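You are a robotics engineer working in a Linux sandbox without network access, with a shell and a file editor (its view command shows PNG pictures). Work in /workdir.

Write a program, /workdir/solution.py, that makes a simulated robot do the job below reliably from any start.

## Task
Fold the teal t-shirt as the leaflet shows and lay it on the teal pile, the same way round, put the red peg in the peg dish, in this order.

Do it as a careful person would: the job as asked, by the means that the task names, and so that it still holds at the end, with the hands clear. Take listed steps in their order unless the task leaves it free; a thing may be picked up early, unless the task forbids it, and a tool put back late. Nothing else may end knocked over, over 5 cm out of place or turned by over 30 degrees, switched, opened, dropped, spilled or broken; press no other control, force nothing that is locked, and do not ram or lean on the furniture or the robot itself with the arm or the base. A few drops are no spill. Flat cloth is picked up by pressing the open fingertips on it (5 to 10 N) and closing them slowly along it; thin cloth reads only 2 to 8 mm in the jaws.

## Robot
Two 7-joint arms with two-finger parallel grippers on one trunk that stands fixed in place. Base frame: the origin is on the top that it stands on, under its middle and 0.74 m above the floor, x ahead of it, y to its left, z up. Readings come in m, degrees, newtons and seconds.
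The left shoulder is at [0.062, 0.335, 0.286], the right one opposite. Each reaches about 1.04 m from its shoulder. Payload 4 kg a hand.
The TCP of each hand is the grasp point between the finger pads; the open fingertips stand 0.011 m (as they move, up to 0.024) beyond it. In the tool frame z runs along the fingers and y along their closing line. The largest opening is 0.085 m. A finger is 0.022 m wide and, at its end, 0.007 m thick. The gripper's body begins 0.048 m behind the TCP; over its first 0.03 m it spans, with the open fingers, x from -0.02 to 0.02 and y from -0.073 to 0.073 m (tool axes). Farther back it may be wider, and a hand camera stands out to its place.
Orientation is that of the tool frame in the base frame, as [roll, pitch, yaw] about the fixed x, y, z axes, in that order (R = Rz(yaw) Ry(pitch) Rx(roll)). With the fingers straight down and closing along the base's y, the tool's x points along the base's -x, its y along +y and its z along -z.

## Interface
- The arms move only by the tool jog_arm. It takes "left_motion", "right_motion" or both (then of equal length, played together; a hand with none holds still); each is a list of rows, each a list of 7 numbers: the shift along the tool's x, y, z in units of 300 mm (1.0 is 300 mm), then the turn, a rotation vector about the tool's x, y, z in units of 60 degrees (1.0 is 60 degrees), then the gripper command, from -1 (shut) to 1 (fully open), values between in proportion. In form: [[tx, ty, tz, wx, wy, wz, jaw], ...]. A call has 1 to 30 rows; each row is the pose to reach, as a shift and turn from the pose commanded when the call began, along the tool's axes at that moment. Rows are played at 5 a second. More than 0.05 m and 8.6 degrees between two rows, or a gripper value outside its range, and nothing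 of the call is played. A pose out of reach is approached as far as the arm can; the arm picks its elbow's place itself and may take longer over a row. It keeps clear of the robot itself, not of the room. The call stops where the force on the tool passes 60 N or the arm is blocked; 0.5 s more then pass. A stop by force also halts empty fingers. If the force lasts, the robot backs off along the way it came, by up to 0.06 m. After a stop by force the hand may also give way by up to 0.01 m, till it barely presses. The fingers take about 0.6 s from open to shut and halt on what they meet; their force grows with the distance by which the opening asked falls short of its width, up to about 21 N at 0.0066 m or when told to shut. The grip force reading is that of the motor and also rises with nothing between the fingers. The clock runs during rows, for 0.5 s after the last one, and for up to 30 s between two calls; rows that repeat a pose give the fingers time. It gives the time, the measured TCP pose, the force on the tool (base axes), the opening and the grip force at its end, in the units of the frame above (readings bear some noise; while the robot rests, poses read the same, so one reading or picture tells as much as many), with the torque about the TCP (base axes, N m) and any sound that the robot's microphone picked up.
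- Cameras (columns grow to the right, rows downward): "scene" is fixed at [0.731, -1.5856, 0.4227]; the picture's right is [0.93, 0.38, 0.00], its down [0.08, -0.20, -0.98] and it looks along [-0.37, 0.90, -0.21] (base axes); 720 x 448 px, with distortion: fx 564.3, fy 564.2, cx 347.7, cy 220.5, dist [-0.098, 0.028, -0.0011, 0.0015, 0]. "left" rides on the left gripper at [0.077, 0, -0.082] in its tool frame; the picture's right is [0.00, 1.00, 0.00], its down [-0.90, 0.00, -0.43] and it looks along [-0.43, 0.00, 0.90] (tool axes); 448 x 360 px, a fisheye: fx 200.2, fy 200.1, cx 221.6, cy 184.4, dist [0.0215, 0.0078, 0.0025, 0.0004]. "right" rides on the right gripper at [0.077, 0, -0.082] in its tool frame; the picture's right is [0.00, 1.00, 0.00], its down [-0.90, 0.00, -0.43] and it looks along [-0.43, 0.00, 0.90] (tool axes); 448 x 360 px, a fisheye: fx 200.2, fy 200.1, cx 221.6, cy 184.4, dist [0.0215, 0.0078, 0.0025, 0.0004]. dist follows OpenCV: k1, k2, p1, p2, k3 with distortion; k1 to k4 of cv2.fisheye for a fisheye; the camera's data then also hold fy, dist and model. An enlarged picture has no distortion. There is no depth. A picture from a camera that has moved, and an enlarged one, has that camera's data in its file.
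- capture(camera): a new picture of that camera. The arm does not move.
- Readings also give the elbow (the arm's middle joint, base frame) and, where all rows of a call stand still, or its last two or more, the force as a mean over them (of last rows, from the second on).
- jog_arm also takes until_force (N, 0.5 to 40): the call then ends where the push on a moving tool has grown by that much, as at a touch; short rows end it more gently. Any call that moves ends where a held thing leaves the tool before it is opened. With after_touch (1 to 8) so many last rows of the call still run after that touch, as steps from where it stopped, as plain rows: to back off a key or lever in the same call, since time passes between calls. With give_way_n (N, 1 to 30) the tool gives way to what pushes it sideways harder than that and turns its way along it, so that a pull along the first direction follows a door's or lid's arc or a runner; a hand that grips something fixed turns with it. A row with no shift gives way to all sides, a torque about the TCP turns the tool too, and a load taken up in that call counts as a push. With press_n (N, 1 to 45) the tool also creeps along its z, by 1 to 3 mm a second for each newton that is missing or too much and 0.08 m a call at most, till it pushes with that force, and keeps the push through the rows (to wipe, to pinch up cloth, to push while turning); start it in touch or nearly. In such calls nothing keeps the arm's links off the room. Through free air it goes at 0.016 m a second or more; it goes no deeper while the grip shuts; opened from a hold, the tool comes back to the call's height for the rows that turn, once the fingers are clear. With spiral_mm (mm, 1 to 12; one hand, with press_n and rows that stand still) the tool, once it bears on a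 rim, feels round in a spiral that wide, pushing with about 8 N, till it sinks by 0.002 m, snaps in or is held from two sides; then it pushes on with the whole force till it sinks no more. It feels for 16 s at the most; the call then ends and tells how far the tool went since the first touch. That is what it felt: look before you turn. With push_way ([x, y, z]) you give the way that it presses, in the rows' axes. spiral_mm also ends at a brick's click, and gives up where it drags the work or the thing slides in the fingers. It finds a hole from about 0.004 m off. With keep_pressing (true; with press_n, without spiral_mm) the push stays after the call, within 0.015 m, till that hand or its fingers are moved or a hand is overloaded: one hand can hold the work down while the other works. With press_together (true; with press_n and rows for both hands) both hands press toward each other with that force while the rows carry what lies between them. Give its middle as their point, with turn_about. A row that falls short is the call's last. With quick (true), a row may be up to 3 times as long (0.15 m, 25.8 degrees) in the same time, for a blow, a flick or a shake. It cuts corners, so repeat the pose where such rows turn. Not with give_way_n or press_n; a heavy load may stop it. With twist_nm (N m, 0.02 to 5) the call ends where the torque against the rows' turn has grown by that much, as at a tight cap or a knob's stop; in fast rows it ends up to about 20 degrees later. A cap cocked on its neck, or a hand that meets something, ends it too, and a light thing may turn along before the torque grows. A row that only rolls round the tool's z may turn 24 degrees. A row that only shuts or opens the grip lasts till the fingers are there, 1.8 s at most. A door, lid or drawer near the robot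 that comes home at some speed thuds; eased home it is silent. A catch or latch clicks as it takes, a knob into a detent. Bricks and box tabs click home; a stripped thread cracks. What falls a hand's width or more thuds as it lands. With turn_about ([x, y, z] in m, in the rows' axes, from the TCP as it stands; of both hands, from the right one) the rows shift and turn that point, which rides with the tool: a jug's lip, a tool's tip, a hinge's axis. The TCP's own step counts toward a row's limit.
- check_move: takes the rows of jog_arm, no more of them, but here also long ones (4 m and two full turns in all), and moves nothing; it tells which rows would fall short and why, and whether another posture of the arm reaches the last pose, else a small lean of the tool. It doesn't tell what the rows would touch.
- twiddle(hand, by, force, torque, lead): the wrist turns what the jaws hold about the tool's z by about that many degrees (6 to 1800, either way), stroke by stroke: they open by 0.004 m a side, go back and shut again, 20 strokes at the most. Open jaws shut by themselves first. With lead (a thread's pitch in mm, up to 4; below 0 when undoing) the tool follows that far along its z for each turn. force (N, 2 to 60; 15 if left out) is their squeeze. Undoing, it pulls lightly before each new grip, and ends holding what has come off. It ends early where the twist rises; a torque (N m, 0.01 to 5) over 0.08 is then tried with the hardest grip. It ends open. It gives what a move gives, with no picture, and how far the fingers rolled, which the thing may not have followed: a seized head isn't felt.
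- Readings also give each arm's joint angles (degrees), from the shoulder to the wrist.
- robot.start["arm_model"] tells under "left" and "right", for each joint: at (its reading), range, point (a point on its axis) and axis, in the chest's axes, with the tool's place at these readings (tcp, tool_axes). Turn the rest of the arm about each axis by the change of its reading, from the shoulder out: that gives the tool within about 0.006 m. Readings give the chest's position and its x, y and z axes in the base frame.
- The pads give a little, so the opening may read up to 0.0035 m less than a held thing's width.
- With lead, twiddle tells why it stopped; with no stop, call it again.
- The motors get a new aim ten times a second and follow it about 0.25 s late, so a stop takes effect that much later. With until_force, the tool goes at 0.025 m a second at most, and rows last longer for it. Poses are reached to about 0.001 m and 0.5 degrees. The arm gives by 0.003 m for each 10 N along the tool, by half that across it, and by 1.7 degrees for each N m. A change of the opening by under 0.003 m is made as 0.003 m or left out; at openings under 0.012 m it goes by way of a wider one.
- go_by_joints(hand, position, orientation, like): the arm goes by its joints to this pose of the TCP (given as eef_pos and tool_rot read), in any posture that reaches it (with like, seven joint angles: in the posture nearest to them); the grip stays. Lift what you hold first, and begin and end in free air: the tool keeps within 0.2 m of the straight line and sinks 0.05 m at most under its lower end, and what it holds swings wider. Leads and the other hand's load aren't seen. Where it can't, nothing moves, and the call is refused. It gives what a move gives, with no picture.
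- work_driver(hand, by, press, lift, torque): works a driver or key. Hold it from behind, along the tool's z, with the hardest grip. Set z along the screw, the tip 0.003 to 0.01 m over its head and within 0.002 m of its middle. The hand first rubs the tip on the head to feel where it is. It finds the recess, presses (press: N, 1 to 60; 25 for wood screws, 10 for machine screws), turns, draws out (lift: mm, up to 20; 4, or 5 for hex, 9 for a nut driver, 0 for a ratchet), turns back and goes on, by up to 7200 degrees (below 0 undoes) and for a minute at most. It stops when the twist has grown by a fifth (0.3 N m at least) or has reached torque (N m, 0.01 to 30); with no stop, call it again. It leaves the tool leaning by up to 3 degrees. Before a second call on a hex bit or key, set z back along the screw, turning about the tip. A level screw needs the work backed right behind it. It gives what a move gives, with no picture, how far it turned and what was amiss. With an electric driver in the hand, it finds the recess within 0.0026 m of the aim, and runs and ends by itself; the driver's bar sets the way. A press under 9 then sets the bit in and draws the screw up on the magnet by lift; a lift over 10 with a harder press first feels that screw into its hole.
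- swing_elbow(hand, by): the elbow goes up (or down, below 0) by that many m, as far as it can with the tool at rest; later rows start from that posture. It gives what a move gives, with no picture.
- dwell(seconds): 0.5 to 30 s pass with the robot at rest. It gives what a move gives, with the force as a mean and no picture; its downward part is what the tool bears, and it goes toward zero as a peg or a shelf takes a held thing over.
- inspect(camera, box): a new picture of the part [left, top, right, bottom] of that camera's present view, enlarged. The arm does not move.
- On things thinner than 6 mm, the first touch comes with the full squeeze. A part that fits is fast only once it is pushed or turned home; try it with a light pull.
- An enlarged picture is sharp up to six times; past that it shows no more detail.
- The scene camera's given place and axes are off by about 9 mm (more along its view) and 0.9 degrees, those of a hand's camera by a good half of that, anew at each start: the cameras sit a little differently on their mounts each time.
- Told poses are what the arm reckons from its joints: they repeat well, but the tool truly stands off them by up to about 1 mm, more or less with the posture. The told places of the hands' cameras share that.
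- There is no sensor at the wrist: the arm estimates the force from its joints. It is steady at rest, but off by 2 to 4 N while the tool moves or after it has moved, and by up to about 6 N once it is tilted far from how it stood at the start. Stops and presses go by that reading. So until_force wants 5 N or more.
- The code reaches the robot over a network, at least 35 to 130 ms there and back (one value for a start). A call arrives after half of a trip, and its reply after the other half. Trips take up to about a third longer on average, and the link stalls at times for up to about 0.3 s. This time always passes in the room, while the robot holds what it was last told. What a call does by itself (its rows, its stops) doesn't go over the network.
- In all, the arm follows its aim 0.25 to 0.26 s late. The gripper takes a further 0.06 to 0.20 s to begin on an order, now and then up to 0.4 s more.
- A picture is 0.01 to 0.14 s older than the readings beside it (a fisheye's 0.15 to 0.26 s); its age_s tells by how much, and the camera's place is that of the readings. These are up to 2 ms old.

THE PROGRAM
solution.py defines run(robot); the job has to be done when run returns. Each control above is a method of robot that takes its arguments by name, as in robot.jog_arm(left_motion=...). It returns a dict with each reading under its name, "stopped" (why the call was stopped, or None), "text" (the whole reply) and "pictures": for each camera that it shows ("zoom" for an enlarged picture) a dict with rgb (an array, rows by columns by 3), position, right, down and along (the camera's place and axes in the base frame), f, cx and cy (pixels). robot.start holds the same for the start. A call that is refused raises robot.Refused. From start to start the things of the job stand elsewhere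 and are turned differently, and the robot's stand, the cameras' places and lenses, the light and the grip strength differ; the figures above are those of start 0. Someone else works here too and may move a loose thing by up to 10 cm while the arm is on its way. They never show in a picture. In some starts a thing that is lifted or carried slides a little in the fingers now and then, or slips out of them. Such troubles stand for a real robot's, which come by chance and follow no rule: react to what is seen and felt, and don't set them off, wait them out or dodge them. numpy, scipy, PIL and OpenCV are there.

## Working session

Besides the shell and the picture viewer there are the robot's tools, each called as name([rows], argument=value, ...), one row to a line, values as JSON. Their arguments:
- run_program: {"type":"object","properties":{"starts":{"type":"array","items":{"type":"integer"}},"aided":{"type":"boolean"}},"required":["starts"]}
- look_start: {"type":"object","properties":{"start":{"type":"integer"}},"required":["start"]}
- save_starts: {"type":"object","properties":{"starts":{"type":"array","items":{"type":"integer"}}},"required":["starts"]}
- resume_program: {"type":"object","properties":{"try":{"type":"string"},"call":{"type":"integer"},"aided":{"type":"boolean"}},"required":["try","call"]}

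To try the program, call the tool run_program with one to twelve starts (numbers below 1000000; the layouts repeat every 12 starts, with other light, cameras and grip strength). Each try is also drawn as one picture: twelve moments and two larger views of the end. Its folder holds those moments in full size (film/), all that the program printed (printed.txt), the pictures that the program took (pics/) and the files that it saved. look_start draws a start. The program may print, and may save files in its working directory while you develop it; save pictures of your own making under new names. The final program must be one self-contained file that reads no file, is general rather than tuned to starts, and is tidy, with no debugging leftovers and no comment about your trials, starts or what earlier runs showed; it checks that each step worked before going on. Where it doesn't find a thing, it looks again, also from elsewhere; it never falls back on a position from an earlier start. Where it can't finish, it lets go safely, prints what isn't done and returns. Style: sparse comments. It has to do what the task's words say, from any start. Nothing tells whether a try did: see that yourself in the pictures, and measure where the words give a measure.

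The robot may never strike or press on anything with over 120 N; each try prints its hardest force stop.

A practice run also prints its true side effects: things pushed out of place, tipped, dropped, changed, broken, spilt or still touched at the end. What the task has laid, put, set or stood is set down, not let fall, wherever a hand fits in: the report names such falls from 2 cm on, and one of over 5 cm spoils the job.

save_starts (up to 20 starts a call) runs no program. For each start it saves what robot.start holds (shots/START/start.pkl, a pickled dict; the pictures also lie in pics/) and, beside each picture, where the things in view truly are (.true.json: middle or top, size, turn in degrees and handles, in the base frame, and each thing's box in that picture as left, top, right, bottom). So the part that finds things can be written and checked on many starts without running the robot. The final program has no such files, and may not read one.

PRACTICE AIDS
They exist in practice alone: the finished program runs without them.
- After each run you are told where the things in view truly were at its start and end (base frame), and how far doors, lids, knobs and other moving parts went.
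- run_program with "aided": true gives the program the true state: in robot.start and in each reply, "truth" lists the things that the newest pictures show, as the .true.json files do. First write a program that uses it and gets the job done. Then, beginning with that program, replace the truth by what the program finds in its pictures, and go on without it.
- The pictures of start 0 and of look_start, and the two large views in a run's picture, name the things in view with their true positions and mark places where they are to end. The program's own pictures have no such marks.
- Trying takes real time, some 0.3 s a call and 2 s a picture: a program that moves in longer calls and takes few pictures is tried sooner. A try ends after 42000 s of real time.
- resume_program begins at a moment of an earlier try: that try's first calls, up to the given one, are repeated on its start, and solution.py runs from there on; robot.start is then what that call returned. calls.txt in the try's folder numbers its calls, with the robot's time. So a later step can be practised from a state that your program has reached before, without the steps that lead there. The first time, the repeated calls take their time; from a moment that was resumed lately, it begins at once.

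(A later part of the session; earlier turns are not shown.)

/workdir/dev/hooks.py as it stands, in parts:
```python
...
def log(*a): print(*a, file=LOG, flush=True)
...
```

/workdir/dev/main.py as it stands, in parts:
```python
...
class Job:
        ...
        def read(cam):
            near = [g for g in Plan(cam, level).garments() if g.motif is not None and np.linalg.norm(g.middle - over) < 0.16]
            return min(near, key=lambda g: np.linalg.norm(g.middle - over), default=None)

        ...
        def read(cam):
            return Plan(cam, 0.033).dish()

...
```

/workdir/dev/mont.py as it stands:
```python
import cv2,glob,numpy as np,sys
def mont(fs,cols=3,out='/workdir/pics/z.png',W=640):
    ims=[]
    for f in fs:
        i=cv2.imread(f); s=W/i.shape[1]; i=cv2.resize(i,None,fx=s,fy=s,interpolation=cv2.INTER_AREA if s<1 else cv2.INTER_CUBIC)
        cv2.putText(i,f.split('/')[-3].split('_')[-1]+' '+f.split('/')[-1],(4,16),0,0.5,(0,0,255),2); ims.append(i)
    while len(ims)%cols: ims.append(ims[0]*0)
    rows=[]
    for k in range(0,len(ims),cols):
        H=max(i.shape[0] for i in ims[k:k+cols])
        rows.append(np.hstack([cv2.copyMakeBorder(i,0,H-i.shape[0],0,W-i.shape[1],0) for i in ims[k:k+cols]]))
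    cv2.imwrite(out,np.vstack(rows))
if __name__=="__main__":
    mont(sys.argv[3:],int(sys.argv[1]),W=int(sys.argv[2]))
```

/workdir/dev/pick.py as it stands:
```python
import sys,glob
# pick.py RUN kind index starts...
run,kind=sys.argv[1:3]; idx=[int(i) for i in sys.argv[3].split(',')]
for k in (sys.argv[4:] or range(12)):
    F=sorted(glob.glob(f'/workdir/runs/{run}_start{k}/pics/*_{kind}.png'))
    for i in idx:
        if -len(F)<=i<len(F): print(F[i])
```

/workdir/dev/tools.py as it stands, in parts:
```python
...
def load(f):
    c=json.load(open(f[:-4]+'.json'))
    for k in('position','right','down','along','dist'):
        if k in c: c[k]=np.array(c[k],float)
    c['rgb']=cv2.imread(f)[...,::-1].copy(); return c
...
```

run_program(starts=[0,1,2,3,4,5,6,7,8,9,10,11], aided=true)

```text
start 0: the program ran to its end; ended at 129 s after 78 calls; force stops 0; side effects: none; picture: runs/011_start0/film.png
truly, at the start (base frame, m): teal t-shirt middle [0.366, -0.292, 0.002], its own corners (two of the hem, then the upper outer ends) [[0.581, -0.48, 0.002], [0.612, -0.149, -0.001], [0.275, -0.031, 0.003], [0.228, -0.533, 0.003]], the middle of its top edge [0.164, -0.273, 0.002], 100% lying open; red peg middle [0.178, 0.017, 0.008], turned 166.0 degrees; peg dish middle [0.071, 0.179, 0.018], turned 102.0 degrees; folded teal t-shirt middle [0.396, 0.166, 0.031], turned 101.0 degrees; washing basket middle [0.39, -0.71, 0.03], turned 90.0 degrees; folded teal t-shirt middle [0.385, 0.153, 0.01], turned 99.0 degrees
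truly, at the end (base frame, m): teal t-shirt middle [0.403, 0.164, 0.055], its own corners (two of the hem, then the upper outer ends) [[0.345, 0.118, 0.056], [0.311, 0.173, 0.05], [0.357, 0.15, 0.046], [0.339, 0.202, 0.055]], the middle of its top edge [0.287, 0.145, 0.043], 28% lying open; red peg middle [0.072, 0.177, 0.013], turned -180.0 degrees; peg dish middle [0.071, 0.179, 0.018], turned 102.0 degrees; folded teal t-shirt middle [0.396, 0.166, 0.031], turned 101.0 degrees; folded teal t-shirt middle [0.385, 0.153, 0.01], turned 99.0 degrees

start 1: the program ran to its end; ended at 128 s after 73 calls; force stops 0; side effects: none; picture: runs/011_start1/film.png
truly, at the start (base frame, m): teal t-shirt middle [0.36, -0.309, 0.002], its own corners (two of the hem, then the upper outer ends) [[0.593, -0.473, 0.002], [0.59, -0.14, 0.002], [0.243, -0.058, 0.003], [0.248, -0.563, 0.003]], the middle of its top edge [0.157, -0.311, 0.002], 100% lying open; red peg middle [0.248, 0.06, 0.008], turned 9.0 degrees; peg dish middle [0.181, 0.198, 0.018], turned -110.0 degrees; folded teal t-shirt middle [0.459, 0.154, 0.031], turned 90.0 degrees; folded teal t-shirt middle [0.449, 0.151, 0.01], turned 87.0 degrees; washing basket middle [0.39, -0.71, 0.03], turned 90.0 degrees
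truly, at the end (base frame, m): teal t-shirt middle [0.464, 0.156, 0.056], its own corners (two of the hem, then the upper outer ends) [[0.382, 0.127, 0.052], [0.38, 0.171, 0.056], [0.412, 0.126, 0.049], [0.436, 0.209, 0.055]], the middle of its top edge [0.347, 0.153, 0.043], 25% lying open; red peg middle [0.178, 0.196, 0.013], turned -1.0 degrees; peg dish middle [0.181, 0.198, 0.018], turned -110.0 degrees; folded teal t-shirt middle [0.459, 0.154, 0.031], turned 90.0 degrees; folded teal t-shirt middle [0.449, 0.151, 0.01], turned 87.0 degrees

start 2: the program ran to its end; ended at 129 s after 73 calls; force stops 0; side effects: none; picture: runs/011_start2/film.png
truly, at the start (base frame, m): teal t-shirt middle [0.35, -0.302, 0.002], its own corners (two of the hem, then the upper outer ends) [[0.584, -0.465, 0.002], [0.578, -0.132, 0.002], [0.231, -0.052, 0.003], [0.239, -0.556, 0.003]], the middle of its top edge [0.147, -0.306, 0.002], 100% lying open; red peg middle [0.135, -0.026, 0.008], turned -19.0 degrees; peg dish middle [0.163, 0.155, 0.018], turned 121.0 degrees; folded teal t-shirt middle [0.42, 0.159, 0.031], turned 116.0 degrees; folded teal t-shirt middle [0.413, 0.154, 0.01], turned 113.0 degrees; washing basket middle [0.39, -0.71, 0.03], turned 90.0 degrees
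truly, at the end (base frame, m): teal t-shirt middle [0.429, 0.163, 0.055], its own corners (two of the hem, then the upper outer ends) [[0.362, 0.101, 0.055], [0.331, 0.166, 0.053], [0.373, 0.156, 0.048], [0.368, 0.162, 0.066]], the middle of its top edge [0.326, 0.102, 0.043], 30% lying open; red peg middle [0.162, 0.154, 0.013], turned -1.0 degrees; peg dish middle [0.163, 0.155, 0.018], turned 121.0 degrees; folded teal t-shirt middle [0.42, 0.159, 0.031], turned 116.0 degrees; folded teal t-shirt middle [0.413, 0.154, 0.01], turned 113.0 degrees

start 3: the program ran to its end; ended at 131 s after 78 calls; force stops 0; side effects: none; picture: runs/011_start3/film.png
truly, at the start (base frame, m): teal t-shirt middle [0.358, -0.275, 0.002], its own corners (two of the hem, then the upper outer ends) [[0.583, -0.45, 0.002], [0.595, -0.117, 0.002], [0.253, -0.019, 0.002], [0.234, -0.523, 0.003]], the middle of its top edge [0.155, -0.267, 0.002], 100% lying open; red peg middle [0.165, 0.018, 0.008], turned 167.0 degrees; peg dish middle [0.098, 0.151, 0.018], turned 89.0 degrees; folded teal t-shirt middle [0.429, 0.189, 0.031], turned 95.0 degrees; washing basket middle [0.39, -0.71, 0.03], turned 90.0 degrees; folded teal t-shirt middle [0.417, 0.182, 0.01], turned 92.0 degrees
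truly, at the end (base frame, m): teal t-shirt middle [0.434, 0.189, 0.054], its own corners (two of the hem, then the upper outer ends) [[0.351, 0.169, 0.056], [0.341, 0.213, 0.05], [0.386, 0.164, 0.05], [0.375, 0.234, 0.057]], the middle of its top edge [0.319, 0.181, 0.043], 28% lying open; red peg middle [0.099, 0.146, 0.013], turned -180.0 degrees; peg dish middle [0.098, 0.151, 0.018], turned 89.0 degrees; folded teal t-shirt middle [0.429, 0.189, 0.031], turned 95.0 degrees; folded teal t-shirt middle [0.417, 0.182, 0.01], turned 92.0 degrees

start 4: the program ran to its end; ended at 133 s after 73 calls; force stops 0; side effects: none; picture: runs/011_start4/film.png
truly, at the start (base frame, m): teal t-shirt middle [0.345, -0.292, 0.002], its own corners (two of the hem, then the upper outer ends) [[0.574, -0.461, 0.002], [0.578, -0.128, 0.002], [0.233, -0.038, 0.003], [0.227, -0.543, 0.003]], the middle of its top edge [0.142, -0.289, 0.002], 100% lying open; red peg middle [0.086, -0.051, 0.008], turned -90.0 degrees; peg dish middle [0.068, 0.19, 0.018], turned 79.0 degrees; washing basket middle [0.39, -0.71, 0.03], turned 90.0 degrees; folded teal t-shirt middle [0.387, 0.129, 0.031], turned 68.0 degrees; folded teal t-shirt middle [0.378, 0.125, 0.01], turned 66.0 degrees
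truly, at the end (base frame, m): teal t-shirt middle [0.393, 0.132, 0.056], its own corners (two of the hem, then the upper outer ends) [[0.297, 0.148, 0.052], [0.313, 0.18, 0.056], [0.336, 0.151, 0.049], [0.381, 0.182, 0.056]], the middle of its top edge [0.289, 0.177, 0.043], 26% lying open; red peg middle [0.072, 0.188, 0.013], turned 0.0 degrees; peg dish middle [0.068, 0.19, 0.018], turned 79.0 degrees; folded teal t-shirt middle [0.387, 0.129, 0.031], turned 68.0 degrees; folded teal t-shirt middle [0.378, 0.125, 0.01], turned 66.0 degrees

start 5: the program ran to its end; ended at 126 s after 73 calls; force stops 0; side effects: none; picture: runs/011_start5/film.png
truly, at the start (base frame, m): teal t-shirt middle [0.352, -0.29, 0.002], its own corners (two of the hem, then the upper outer ends) [[0.571, -0.472, 0.002], [0.594, -0.139, 0.002], [0.255, -0.03, 0.003], [0.22, -0.534, 0.003]], the middle of its top edge [0.149, -0.276, 0.002], 100% lying open; red peg middle [0.313, 0.0, 0.008], turned -156.0 degrees; peg dish middle [0.103, 0.147, 0.018], turned 175.0 degrees; folded teal t-shirt middle [0.413, 0.186, 0.031], turned 90.0 degrees; folded teal t-shirt middle [0.403, 0.183, 0.01], turned 88.0 degrees; washing basket middle [0.39, -0.71, 0.03], turned 90.0 degrees
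truly, at the end (base frame, m): teal t-shirt middle [0.419, 0.183, 0.055], its own corners (two of the hem, then the upper outer ends) [[0.33, 0.157, 0.053], [0.324, 0.202, 0.05], [0.384, 0.163, 0.06], [0.365, 0.237, 0.056]], the middle of its top edge [0.306, 0.177, 0.043], 26% lying open; red peg middle [0.109, 0.146, 0.013], turned 180.0 degrees; peg dish middle [0.103, 0.147, 0.018], turned 175.0 degrees; folded teal t-shirt middle [0.413, 0.186, 0.031], turned 90.0 degrees; folded teal t-shirt middle [0.403, 0.183, 0.01], turned 88.0 degrees

start 6: the program ran to its end; ended at 130 s after 73 calls; force stops 0; side effects: none; picture: runs/011_start6/film.png
truly, at the start (base frame, m): teal t-shirt middle [0.35, -0.308, 0.002], its own corners (two of the hem, then the upper outer ends) [[0.585, -0.47, 0.002], [0.578, -0.137, 0.002], [0.23, -0.058, 0.003], [0.24, -0.563, 0.003]], the middle of its top edge [0.147, -0.312, 0.002], 100% lying open; red peg middle [0.225, 0.048, 0.008], turned 59.0 degrees; peg dish middle [0.199, 0.234, 0.018], turned -22.0 degrees; folded teal t-shirt middle [0.445, 0.158, 0.031], turned 93.0 degrees; folded teal t-shirt middle [0.433, 0.152, 0.01], turned 91.0 degrees
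truly, at the end (base frame, m): teal t-shirt middle [0.455, 0.157, 0.055], its own corners (two of the hem, then the upper outer ends) [[0.367, 0.123, 0.054], [0.371, 0.178, 0.061], [0.405, 0.154, 0.046], [0.402, 0.199, 0.062]], the middle of its top edge [0.341, 0.151, 0.043], 28% lying open; red peg middle [0.198, 0.237, 0.013], turned 0.0 degrees; peg dish middle [0.199, 0.234, 0.018], turned -22.0 degrees; folded teal t-shirt middle [0.445, 0.158, 0.031], turned 93.0 degrees; folded teal t-shirt middle [0.433, 0.152, 0.01], turned 91.0 degrees

start 7: the program ran to its end; ended at 138 s after 78 calls; force stops 0; side effects: none; picture: runs/011_start7/film.png
truly, at the start (base frame, m): teal t-shirt middle [0.345, -0.269, 0.002], its own corners (two of the hem, then the upper outer ends) [[0.574, -0.439, 0.002], [0.579, -0.106, 0.002], [0.234, -0.015, 0.003], [0.226, -0.519, 0.003]], the middle of its top edge [0.142, -0.266, 0.002], 100% lying open; red peg middle [0.047, 0.095, 0.008], turned 101.0 degrees; peg dish middle [0.22, 0.175, 0.018], turned 90.0 degrees; folded teal t-shirt middle [0.446, 0.162, 0.031], turned 98.0 degrees; folded teal t-shirt middle [0.435, 0.153, 0.01], turned 95.0 degrees; washing basket middle [0.39, -0.71, 0.03], turned 90.0 degrees
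truly, at the end (base frame, m): teal t-shirt middle [0.448, 0.165, 0.054], its own corners (two of the hem, then the upper outer ends) [[0.356, 0.117, 0.046], [0.344, 0.222, 0.043], [0.399, 0.161, 0.047], [0.384, 0.195, 0.059]], the middle of its top edge [0.336, 0.142, 0.043], 29% lying open; red peg middle [0.215, 0.175, 0.013], turned -2.0 degrees; peg dish middle [0.22, 0.175, 0.018], turned 90.0 degrees; folded teal t-shirt middle [0.446, 0.162, 0.031], turned 98.0 degrees; folded teal t-shirt middle [0.435, 0.153, 0.01], turned 95.0 degrees

start 8: the program ran to its end; ended at 126 s after 73 calls; force stops 0; side effects: none; picture: runs/011_start8/film.png
truly, at the start (base frame, m): teal t-shirt middle [0.344, -0.289, 0.002], its own corners (two of the hem, then the upper outer ends) [[0.576, -0.455, 0.002], [0.575, -0.122, 0.002], [0.229, -0.037, 0.003], [0.229, -0.542, 0.003]], the middle of its top edge [0.141, -0.289, 0.002], 100% lying open; red peg middle [0.152, 0.009, 0.008], turned -81.0 degrees; peg dish middle [0.055, 0.164, 0.018], turned 47.0 degrees; folded teal t-shirt middle [0.421, 0.088, 0.031], turned 76.0 degrees; folded teal t-shirt middle [0.412, 0.088, 0.01], turned 73.0 degrees; washing basket middle [0.39, -0.71, 0.03], turned 90.0 degrees
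truly, at the end (base frame, m): teal t-shirt middle [0.427, 0.085, 0.055], its own corners (two of the hem, then the upper outer ends) [[0.325, 0.052, 0.05], [0.358, 0.129, 0.057], [0.364, 0.08, 0.046], [0.373, 0.122, 0.059]], the middle of its top edge [0.315, 0.114, 0.043], 29% lying open; red peg middle [0.049, 0.164, 0.013], turned -1.0 degrees; peg dish middle [0.055, 0.164, 0.018], turned 47.0 degrees; folded teal t-shirt middle [0.421, 0.088, 0.031], turned 76.0 degrees; folded teal t-shirt middle [0.412, 0.088, 0.01], turned 73.0 degrees

start 9: the program ran to its end; ended at 127 s after 73 calls; force stops 0; side effects: none; picture: runs/011_start9/film.png
truly, at the start (base frame, m): teal t-shirt middle [0.344, -0.261, 0.002], its own corners (two of the hem, then the upper outer ends) [[0.571, -0.433, 0.002], [0.579, -0.1, 0.002], [0.235, -0.006, 0.003], [0.223, -0.51, 0.003]], the middle of its top edge [0.141, -0.256, 0.002], 100% lying open; red peg middle [0.307, -0.002, 0.008], turned 155.0 degrees; peg dish middle [0.086, 0.128, 0.018], turned -4.0 degrees; folded teal t-shirt middle [0.44, 0.178, 0.031], turned 84.0 degrees; folded teal t-shirt middle [0.43, 0.181, 0.01], turned 81.0 degrees; washing basket middle [0.39, -0.71, 0.03], turned 90.0 degrees
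truly, at the end (base frame, m): teal t-shirt middle [0.441, 0.177, 0.055], its own corners (two of the hem, then the upper outer ends) [[0.337, 0.134, 0.047], [0.355, 0.205, 0.055], [0.392, 0.17, 0.061], [0.392, 0.214, 0.063]], the middle of its top edge [0.331, 0.18, 0.043], 28% lying open; red peg middle [0.089, 0.129, 0.013], turned -180.0 degrees; peg dish middle [0.086, 0.128, 0.018], turned -4.0 degrees; folded teal t-shirt middle [0.44, 0.178, 0.031], turned 84.0 degrees; folded teal t-shirt middle [0.43, 0.181, 0.01], turned 81.0 degrees

start 10: the program ran to its end; ended at 137 s after 78 calls; force stops 0; side effects: none; picture: runs/011_start10/film.png
truly, at the start (base frame, m): teal t-shirt middle [0.35, -0.287, 0.002], its own corners (two of the hem, then the upper outer ends) [[0.58, -0.455, 0.002], [0.583, -0.123, 0.002], [0.237, -0.034, 0.003], [0.233, -0.538, 0.003]], the middle of its top edge [0.147, -0.285, 0.002], 100% lying open; red peg middle [0.097, -0.041, 0.008], turned 148.0 degrees; peg dish middle [0.17, 0.187, 0.018], turned -64.0 degrees; washing basket middle [0.39, -0.71, 0.03], turned 90.0 degrees; folded teal t-shirt middle [0.423, 0.194, 0.031], turned 77.0 degrees; folded teal t-shirt middle [0.413, 0.195, 0.01], turned 74.0 degrees
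truly, at the end (base frame, m): teal t-shirt middle [0.428, 0.193, 0.053], its own corners (two of the hem, then the upper outer ends) [[0.313, 0.145, 0.049], [0.347, 0.289, 0.048], [0.38, 0.21, 0.046], [0.378, 0.236, 0.055]], the middle of its top edge [0.317, 0.216, 0.043], 30% lying open; red peg middle [0.168, 0.186, 0.013], turned -148.0 degrees; peg dish middle [0.17, 0.187, 0.018], turned -64.0 degrees; folded teal t-shirt middle [0.423, 0.194, 0.031], turned 77.0 degrees; folded teal t-shirt middle [0.413, 0.195, 0.01], turned 74.0 degrees

start 11: the program ran to its end; ended at 133 s after 73 calls; force stops 0; side effects: none; picture: runs/011_start11/film.png
truly, at the start (base frame, m): teal t-shirt middle [0.363, -0.275, 0.002], its own corners (two of the hem, then the upper outer ends) [[0.588, -0.45, 0.002], [0.6, -0.117, 0.002], [0.258, -0.019, 0.003], [0.239, -0.523, 0.003]], the middle of its top edge [0.16, -0.267, 0.002], 100% lying open; red peg middle [0.109, -0.014, 0.008], turned 178.0 degrees; peg dish middle [0.166, 0.169, 0.018], turned 99.0 degrees; folded teal t-shirt middle [0.433, 0.152, 0.031], turned 107.0 degrees; folded teal t-shirt middle [0.423, 0.14, 0.01], turned 104.0 degrees; washing basket middle [0.39, -0.71, 0.03], turned 90.0 degrees
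truly, at the end (base frame, m): teal t-shirt middle [0.437, 0.153, 0.055], its own corners (two of the hem, then the upper outer ends) [[0.357, 0.102, 0.045], [0.351, 0.143, 0.052], [0.386, 0.104, 0.064], [0.372, 0.185, 0.056]], the middle of its top edge [0.333, 0.115, 0.043], 27% lying open; red peg middle [0.166, 0.172, 0.013], turned 150.0 degrees; peg dish middle [0.166, 0.169, 0.018], turned 99.0 degrees; folded teal t-shirt middle [0.433, 0.152, 0.031], turned 107.0 degrees; folded teal t-shirt middle [0.423, 0.14, 0.01], turned 104.0 degrees
```

```bash
cd /workdir/dev; for k in $(seq 0 11); do echo "== $k"; head -1 ../runs/011_start$k/log.txt; grep -E "SHORT|STOP|^tilt|^strip" ../runs/011_start$k/log.txt | grep -v "force on the tool changed" | cut -c1-260; grep "TRUTH S3" ../runs/011_start$k/log.txt | cut -c1-200; done; ls ../runs/011_start0/pics/*.png | xargs -n1 basename | tr '\n' ' '; ls ../runs/011_start1/pics/*.png | xargs -n1 basename | tr '\n' ' '
```

```text
== 0
0 {'CREASES': {1: 0.081, -1: 0.088}, 'SECOND_PULL': 0.012, 'MIDDLE_PINCH': 0.06, 'MIDDLE_SPREAD': 0.042, 'TRAIL': 0.02, 'TOE_IN': 0, 'PAT': True, 'COLLAR_GRIP': 0.048}
strip Shape(neck=array([ 0.1619, -0.1858,  0.    ]), along=array([ 0.9999, -0.0101,  0.    ]), length=np.float64(0.42098878745861906), width=np.float64(0.16938603653120032)) Shape(neck=array([0.3016, 0.1462, 0.    ]), along=array([0.9815, 0.1914, 0.    ]), len
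tilt 30
TRUTH S3 [{'name': 'teal t-shirt', 'centre': [0.403, 0.164, 0.055], 'corners': [[0.519, 0.108, 0.055], [0.486, 0.264, 0.06], [0.276, 0.234, 0.048], [0.326, 0.047, 0.042]], 'top_z': 0.073, 'own_corners
== 1
1 {'CREASES': {1: 0.074, -1: 0.082}, 'SECOND_PULL': 0.012, 'MIDDLE_PINCH': 0.07, 'MIDDLE_SPREAD': 0.042, 'TRAIL': 0.02, 'TOE_IN': 5, 'PAT': False, 'COLLAR_GRIP': 0.06}
strip Shape(neck=array([ 0.159 , -0.1799,  0.    ]), along=array([1.    , 0.0014, 0.    ]), length=np.float64(0.4209840044950999), width=np.float64(0.16361885952715463)) Shape(neck=array([0.36  , 0.1543, 0.    ]), along=array([1.    , 0.0022, 0.    ]), length=
tilt 30
TRUTH S3 [{'name': 'teal t-shirt', 'centre': [0.464, 0.156, 0.056], 'corners': [[0.558, 0.079, 0.065], [0.562, 0.238, 0.055], [0.354, 0.243, 0.049], [0.353, 0.071, 0.055]], 'top_z': 0.078, 'own_corner
== 2
2 {'CREASES': {1: 0.081, -1: 0.088}, 'SECOND_PULL': 0.024, 'MIDDLE_PINCH': 0.08, 'MIDDLE_SPREAD': 0.042, 'TRAIL': 0.02, 'TOE_IN': 0, 'PAT': False, 'COLLAR_GRIP': 0.06}
strip Shape(neck=array([ 0.162 , -0.1923,  0.    ]), along=array([ 0.9999, -0.0118,  0.    ]), length=np.float64(0.42023075454207776), width=np.float64(0.18293147714792385)) Shape(neck=array([0.3334, 0.1187, 0.    ]), along=array([0.9004, 0.4351, 0.    ]), len
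tilt 14
TRUTH S3 [{'name': 'teal t-shirt', 'centre': [0.429, 0.163, 0.055], 'corners': [[0.55, 0.119, 0.058], [0.483, 0.286, 0.061], [0.291, 0.206, 0.049], [0.368, 0.032, 0.044]], 'top_z': 0.082, 'own_corners
== 3
3 {'CREASES': {1: 0.074, -1: 0.082}, 'SECOND_PULL': 0.024, 'MIDDLE_PINCH': 0.06, 'MIDDLE_SPREAD': 0.042, 'TRAIL': 0.05, 'TOE_IN': 0, 'PAT': True, 'COLLAR_GRIP': 0.048}
strip Shape(neck=array([ 0.164 , -0.1851,  0.    ]), along=array([ 0.9999, -0.0109,  0.    ]), length=np.float64(0.42134538078050987), width=np.float64(0.16154782457389352)) Shape(neck=array([0.3322, 0.1819, 0.    ]), along=array([0.9973, 0.0736, 0.    ]), len
tilt 28
TRUTH S3 [{'name': 'teal t-shirt', 'centre': [0.434, 0.189, 0.054], 'corners': [[0.539, 0.123, 0.066], [0.528, 0.279, 0.063], [0.329, 0.281, 0.05], [0.335, 0.083, 0.051]], 'top_z': 0.074, 'own_corners
== 4
4 {'CREASES': {1: 0.081, -1: 0.088}, 'SECOND_PULL': 0.012, 'MIDDLE_PINCH': 0.07, 'MIDDLE_SPREAD': 0.042, 'TRAIL': 0.05, 'TOE_IN': 5, 'PAT': False, 'COLLAR_GRIP': 0.06}
strip Shape(neck=array([ 0.1589, -0.1871,  0.    ]), along=array([ 1.    , -0.0081,  0.    ]), length=np.float64(0.4195674244539818), width=np.float64(0.16691848319233735)) Shape(neck=array([0.2951, 0.1666, 0.    ]), along=array([ 0.929, -0.37 ,  0.   ]), leng
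tilt 30
TRUTH S3 [{'name': 'teal t-shirt', 'centre': [0.393, 0.132, 0.056], 'corners': [[0.513, 0.171, 0.05], [0.33, 0.255, 0.048], [0.257, 0.094, 0.06], [0.444, 0.017, 0.052]], 'top_z': 0.076, 'own_corners':
== 5
5 {'CREASES': {1: 0.074, -1: 0.082}, 'SECOND_PULL': 0.012, 'MIDDLE_PINCH': 0.08, 'MIDDLE_SPREAD': 0.042, 'TRAIL': 0.05, 'TOE_IN': 0, 'PAT': False, 'COLLAR_GRIP': 0.048}
strip Shape(neck=array([ 0.1611, -0.1786,  0.    ]), along=array([ 1.   , -0.005,  0.   ]), length=np.float64(0.4238801511674262), width=np.float64(0.1597959150356369)) Shape(neck=array([0.313 , 0.1844, 0.    ]), along=array([1.   , 0.003, 0.   ]), length=np.f
tilt 30
TRUTH S3 [{'name': 'teal t-shirt', 'centre': [0.419, 0.183, 0.055], 'corners': [[0.515, 0.114, 0.058], [0.518, 0.267, 0.049], [0.305, 0.265, 0.055], [0.314, 0.09, 0.058]], 'top_z': 0.08, 'own_corners'
== 6
6 {'CREASES': {1: 0.081, -1: 0.088}, 'SECOND_PULL': 0.024, 'MIDDLE_PINCH': 0.06, 'MIDDLE_SPREAD': 0.056, 'TRAIL': 0.02, 'TOE_IN': 5, 'PAT': False, 'COLLAR_GRIP': 0.048}
strip Shape(neck=array([ 0.157 , -0.1966,  0.    ]), along=array([1.    , 0.0023, 0.    ]), length=np.float64(0.4249942565505411), width=np.float64(0.17649490903467352)) Shape(neck=array([0.3459, 0.1525, 0.    ]), along=array([0.9987, 0.051 , 0.    ]), length=
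tilt 30
TRUTH S3 [{'name': 'teal t-shirt', 'centre': [0.455, 0.157, 0.055], 'corners': [[0.559, 0.079, 0.069], [0.546, 0.248, 0.065], [0.345, 0.249, 0.05], [0.358, 0.052, 0.049]], 'top_z': 0.076, 'own_corners
== 7
7 {'CREASES': {1: 0.074, -1: 0.082}, 'SECOND_PULL': 0.024, 'MIDDLE_PINCH': 0.07, 'MIDDLE_SPREAD': 0.056, 'TRAIL': 0.02, 'TOE_IN': 0, 'PAT': True, 'COLLAR_GRIP': 0.06}
strip Shape(neck=array([ 0.1615, -0.1881,  0.    ]), along=array([1.    , 0.0011, 0.    ]), length=np.float64(0.42348433650936734), width=np.float64(0.16444306546766385)) Shape(neck=array([0.3494, 0.1502, 0.    ]), along=array([0.9919, 0.1268, 0.    ]), length
tilt 26
TRUTH S3 [{'name': 'teal t-shirt', 'centre': [0.448, 0.165, 0.054], 'corners': [[0.56, 0.098, 0.058], [0.539, 0.254, 0.06], [0.332, 0.242, 0.053], [0.363, 0.045, 0.046]], 'top_z': 0.072, 'own_corners'
== 8
8 {'CREASES': {1: 0.081, -1: 0.088}, 'SECOND_PULL': 0.012, 'MIDDLE_PINCH': 0.08, 'MIDDLE_SPREAD': 0.056, 'TRAIL': 0.02, 'TOE_IN': 0, 'PAT': False, 'COLLAR_GRIP': 0.06}
strip Shape(neck=array([ 0.159 , -0.1981,  0.    ]), along=array([ 1.    , -0.0052,  0.    ]), length=np.float64(0.4250256357079708), width=np.float64(0.1786226960570049)) Shape(neck=array([0.3237, 0.1127, 0.    ]), along=array([ 0.9706, -0.2408,  0.    ]), le
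tilt 30
TRUTH S3 [{'name': 'teal t-shirt', 'centre': [0.427, 0.085, 0.055], 'corners': [[0.531, 0.154, 0.049], [0.362, 0.208, 0.04], [0.304, 0.006, 0.057], [0.497, -0.019, 0.066]], 'top_z': 0.08, 'own_corners
== 9
9 {'CREASES': {1: 0.074, -1: 0.082}, 'SECOND_PULL': 0.012, 'MIDDLE_PINCH': 0.06, 'MIDDLE_SPREAD': 0.056, 'TRAIL': 0.05, 'TOE_IN': 0, 'PAT': False, 'COLLAR_GRIP': 0.048}
strip Shape(neck=array([ 0.162 , -0.1759,  0.    ]), along=array([ 1.    , -0.0068,  0.    ]), length=np.float64(0.4239561717881801), width=np.float64(0.16608707525177946)) Shape(neck=array([0.3417, 0.1899, 0.    ]), along=array([ 0.9939, -0.1105,  0.    ]), l
tilt 30
TRUTH S3 [{'name': 'teal t-shirt', 'centre': [0.441, 0.177, 0.055], 'corners': [[0.55, 0.247, 0.055], [0.356, 0.294, 0.046], [0.33, 0.091, 0.06], [0.533, 0.088, 0.065]], 'top_z': 0.075, 'own_corners':
== 10
10 {'CREASES': {1: 0.081, -1: 0.088}, 'SECOND_PULL': 0.024, 'MIDDLE_PINCH': 0.07, 'MIDDLE_SPREAD': 0.056, 'TRAIL': 0.05, 'TOE_IN': 0, 'PAT': True, 'COLLAR_GRIP': 0.048}
strip Shape(neck=array([ 0.1591, -0.1974,  0.    ]), along=array([1.    , 0.0048, 0.    ]), length=np.float64(0.4168884517939665), width=np.float64(0.17621328534362904)) Shape(neck=array([0.3278, 0.2179, 0.    ]), along=array([ 0.9726, -0.2325,  0.    ]), leng
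tilt 30
TRUTH S3 [{'name': 'teal t-shirt', 'centre': [0.428, 0.193, 0.053], 'corners': [[0.545, 0.256, 0.057], [0.37, 0.324, 0.038], [0.309, 0.107, 0.058], [0.509, 0.091, 0.058]], 'top_z': 0.073, 'own_corners
== 11
11 {'CREASES': {1: 0.074, -1: 0.082}, 'SECOND_PULL': 0.024, 'MIDDLE_PINCH': 0.08, 'MIDDLE_SPREAD': 0.056, 'TRAIL': 0.05, 'TOE_IN': 5, 'PAT': False, 'COLLAR_GRIP': 0.06}
strip Shape(neck=array([ 0.1659, -0.1891,  0.    ]), along=array([1.    , 0.0034, 0.    ]), length=np.float64(0.4201385921452615), width=np.float64(0.16328821185410472)) Shape(neck=array([0.3409, 0.125 , 0.    ]), along=array([0.9584, 0.2853, 0.    ]), length=
tilt 22
TRUTH S3 [{'name': 'teal t-shirt', 'centre': [0.437, 0.153, 0.055], 'corners': [[0.553, 0.104, 0.064], [0.509, 0.255, 0.058], [0.313, 0.219, 0.047], [0.358, 0.036, 0.061]], 'top_z': 0.076, 'own_corner
000_left.png 000_right.png 000_scene.png 004_right.png 008_right.png 010_right.png 013_right.png 015_right.png 022_zoom.png 028_right.png 029_zoom.png 030_zoom.png 037_zoom.png 045_right.png 048_right.png 049_zoom.png 050_zoom.png 058_zoom.png 061_zoom.png 063_zoom.png 065_zoom.png 074_right.png 075_zoom.png 076_zoom.png 078_right.png 080_right.png 083_right.png 089_right.png 097_right.png 000_left.png 000_right.png 000_scene.png 004_right.png 008_right.png 011_right.png 013_right.png 015_right.png 022_zoom.png 028_right.png 029_zoom.png 031_zoom.png 038_zoom.png 046_right.png 049_right.png 050_zoom.png 051_zoom.png 059_zoom.png 062_zoom.png 064_zoom.png 069_right.png 070_zoom.png 071_zoom.png 073_right.png 076_right.png 078_right.png 084_right.png 093_right.png 
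```

```bash
cd /workdir/dev; python3 mont.py 4 448 $(python3 pick.py 011 zoom -2)
```

```text
(no output)
```

View /workdir/pics/z.png

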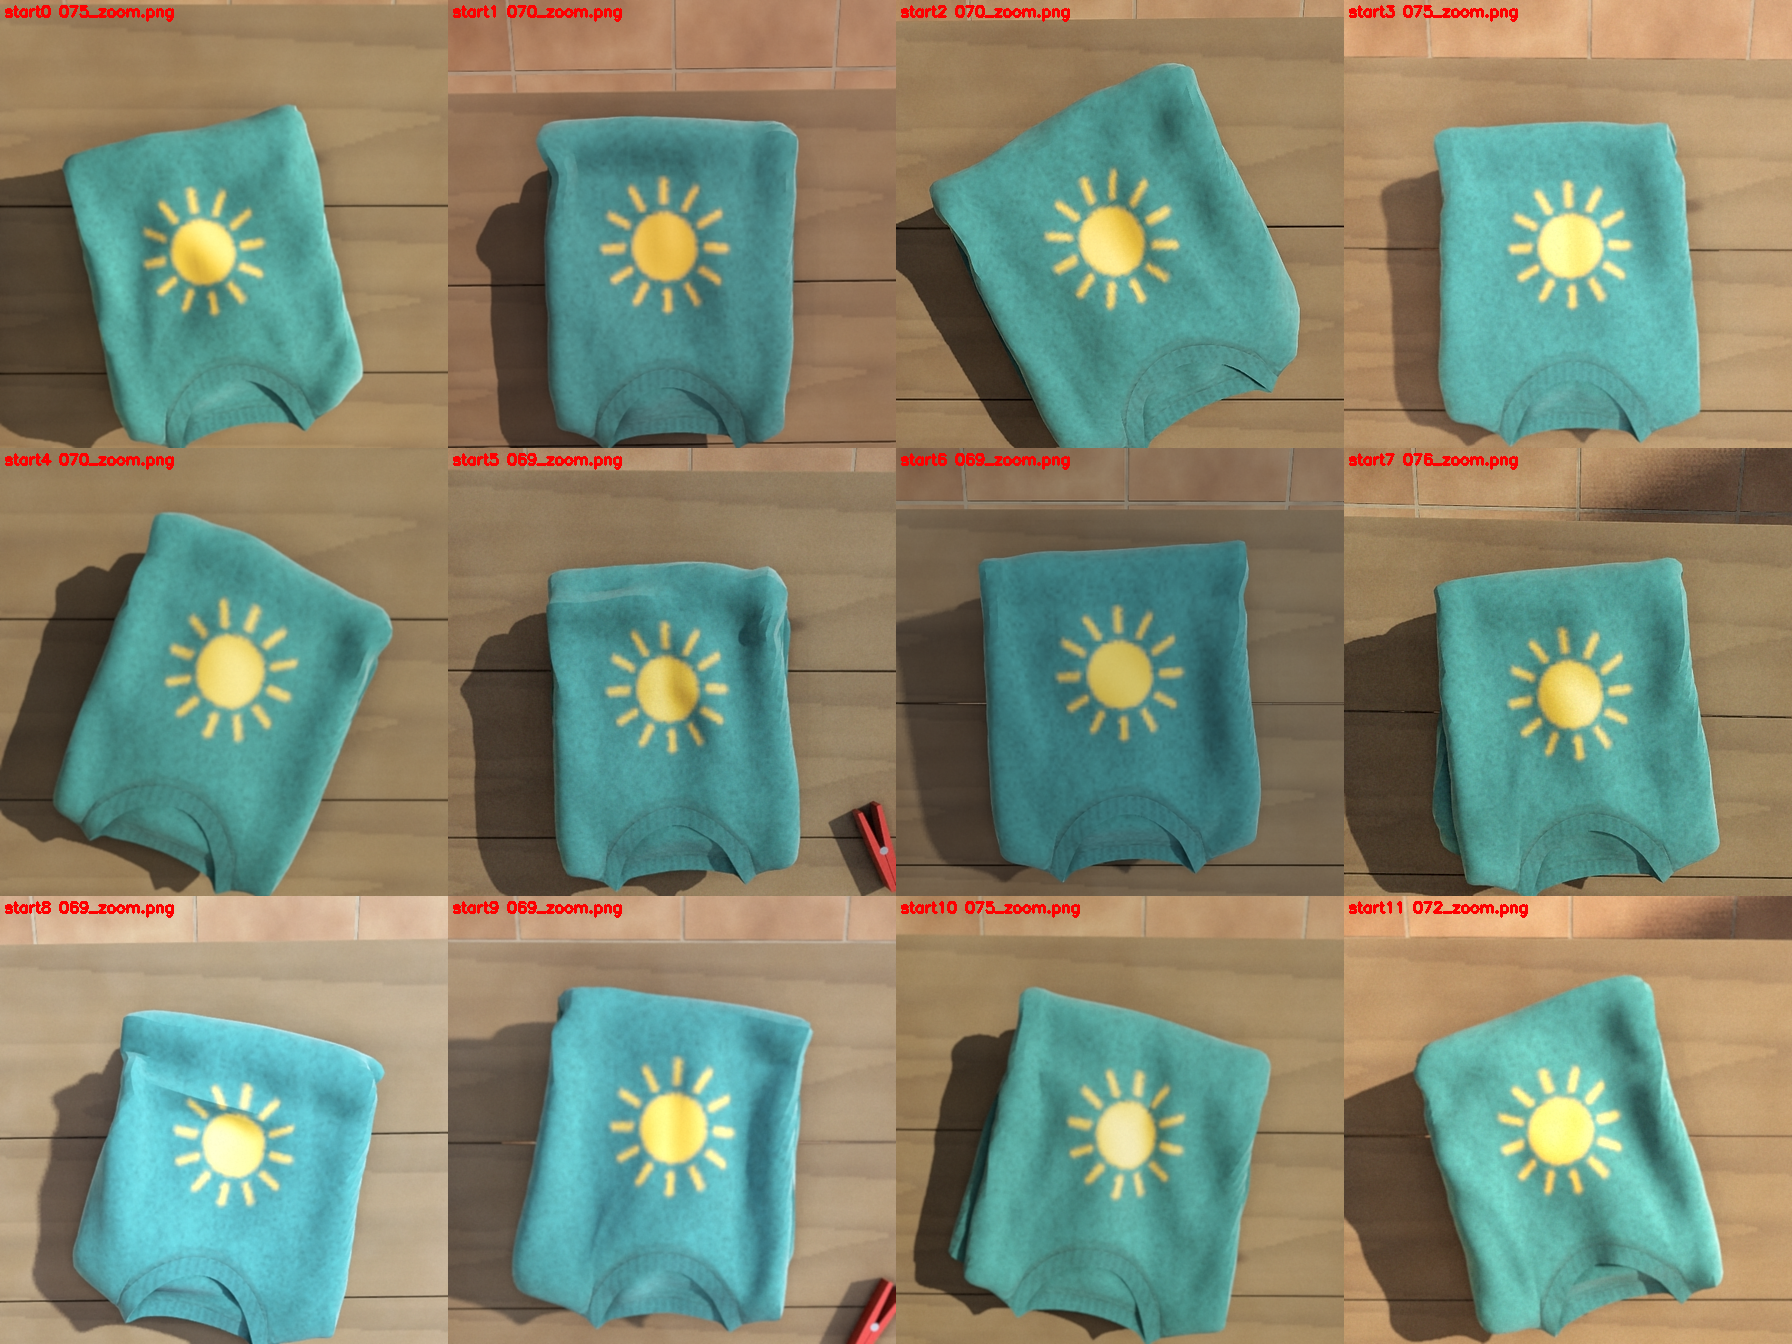

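```bash
cd /workdir/dev; python3 mont.py 3 620 $(python3 pick.py 011 zoom -1); cat > m.py <<'EOF'
import sys,re,json,numpy as np
run=sys.argv[1]
for k in map(int,sys.argv[2:] or range(12)):
    L=open(f'/workdir/runs/{run}_start{k}/log.txt').read().split('\n')
    T=json.load(open(f'/workdir/shots/{k%12}/pics/000_scene.true.json'))['things']
    p=max([t for t in T if t['name'].startswith('folded')],key=lambda t:t['centre'][2])
    a=np.radians(p['yaw']-90); d=np.array([np.cos(a),np.sin(a)]); n=np.array([-d[1],d[0]]); c=np.array(p['centre'][:2])
    if k==0: print(p)
    t=eval([l for l in L if l.startswith('TRUTH S3')][-1][9:])[0]
    f=lambda q:(np.array([(np.array(q[:2])-c)@d,(np.array(q[:2])-c)@n])*1e3).round().astype(int)
    print(k,'c',f(t['centre']),'neck',f(t['neck']),'cor',*sorted([tuple(map(int,f(q))) for q in t['corners']]),'top',t['top_z'],'hem',*[tuple(map(int,f(q))) for q in t['own_corners'][:2]],'slv',*[tuple(map(int,f(q))) for q in t['own_corners'][2:]],t['lies_open'])
EOF
python3 m.py 011; grep "TRUTH S3" ../runs/011_start0/log.txt
```

```text
{'name': 'folded teal t-shirt', 'centre': [0.396, 0.166, 0.031], 'size': [0.189, 0.229, 0.021], 'yaw': 101.0, 'tilt': 0, 'foot_top_z': [0.021, 0.042], 'box': [419, 212, 491, 229]}
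0 c [ 6 -3] neck [-111    0] cor (-105, 90) (-91, -103) (107, 79) (110, -80) top 0.073 hem (-59, -37) (-82, 23) slv (-41, -8) (-49, 46) 0.28
1 c [5 2] neck [-112   -1] cor (-106, -83) (-105, 89) (99, -75) (103, 84) top 0.078 hem (-77, -27) (-79, 17) slv (-47, -28) (-23, 55) 0.25
2 c [10  0] neck [-109  -10] cor (-102, -91) (-95, 99) (99, -93) (112, 87) top 0.082 hem (-78, -27) (-77, 45) slv (-44, 18) (-45, 25) 0.3
3 c [5 0] neck [-110    2] cor (-103, -97) (-92, 100) (104, -75) (106, 81) top 0.074 hem (-79, -13) (-86, 32) slv (-45, -21) (-50, 50) 0.28
4 c [4 5] neck [-109    8] cor (-107, -81) (-100, 95) (95, -82) (101, 86) top 0.076 hem (-91, -16) (-88, 20) slv (-56, 1) (-25, 47) 0.26
5 c [ 6 -3] neck [-107   -9] cor (-108, 79) (-99, -96) (102, -72) (105, 81) top 0.08 hem (-83, -29) (-89, 16) slv (-29, -23) (-48, 51) 0.26
6 c [10 -2] neck [-104   -2] cor (-95, 96) (-92, -101) (106, 85) (110, -85) top 0.076 hem (-80, -31) (-73, 24) slv (-40, -2) (-41, 43) 0.28
7 c [2 3] neck [-112   -4] cor (-102, 95) (-98, -104) (104, -79) (105, 78) top 0.072 hem (-95, -32) (-93, 74) slv (-47, 6) (-57, 41) 0.29
8 c [ 7 -1] neck [-109    0] cor (-94, -108) (-86, 102) (91, 91) (100, -85) top 0.08 hem (-84, -58) (-71, 25) slv (-53, -22) (-55, 21) 0.29
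9 c [ 1 -1] neck [-109   -9] cor (-100, -98) (-96, 107) (102, -80) (102, 80) top 0.075 hem (-98, -55) (-87, 18) slv (-47, -13) (-52, 31) 0.28
10 c [5 0] neck [-108   -2] cor (-92, -110) (-81, 115) (105, 88) (107, -81) top 0.073 hem (-96, -72) (-95, 75) slv (-45, 6) (-53, 31) 0.3
11 c [4 0] neck [-106   -6] cor (-106, -89) (-95, 99) (101, -81) (103, 76) top 0.076 hem (-87, -26) (-81, 15) slv (-59, -32) (-49, 49) 0.27
TRUTH S3 [{'name': 'teal t-shirt', 'centre': [0.403, 0.164, 0.055], 'corners': [[0.519, 0.108, 0.055], [0.486, 0.264, 0.06], [0.276, 0.234, 0.048], [0.326, 0.047, 0.042]], 'top_z': 0.073, 'own_corners': [[0.345, 0.118, 0.056], [0.311, 0.173, 0.05], [0.357, 0.15, 0.046], [0.339, 0.202, 0.055]], 'lies_open': 0.28, 'neck': [0.287, 0.145, 0.043]}]
```

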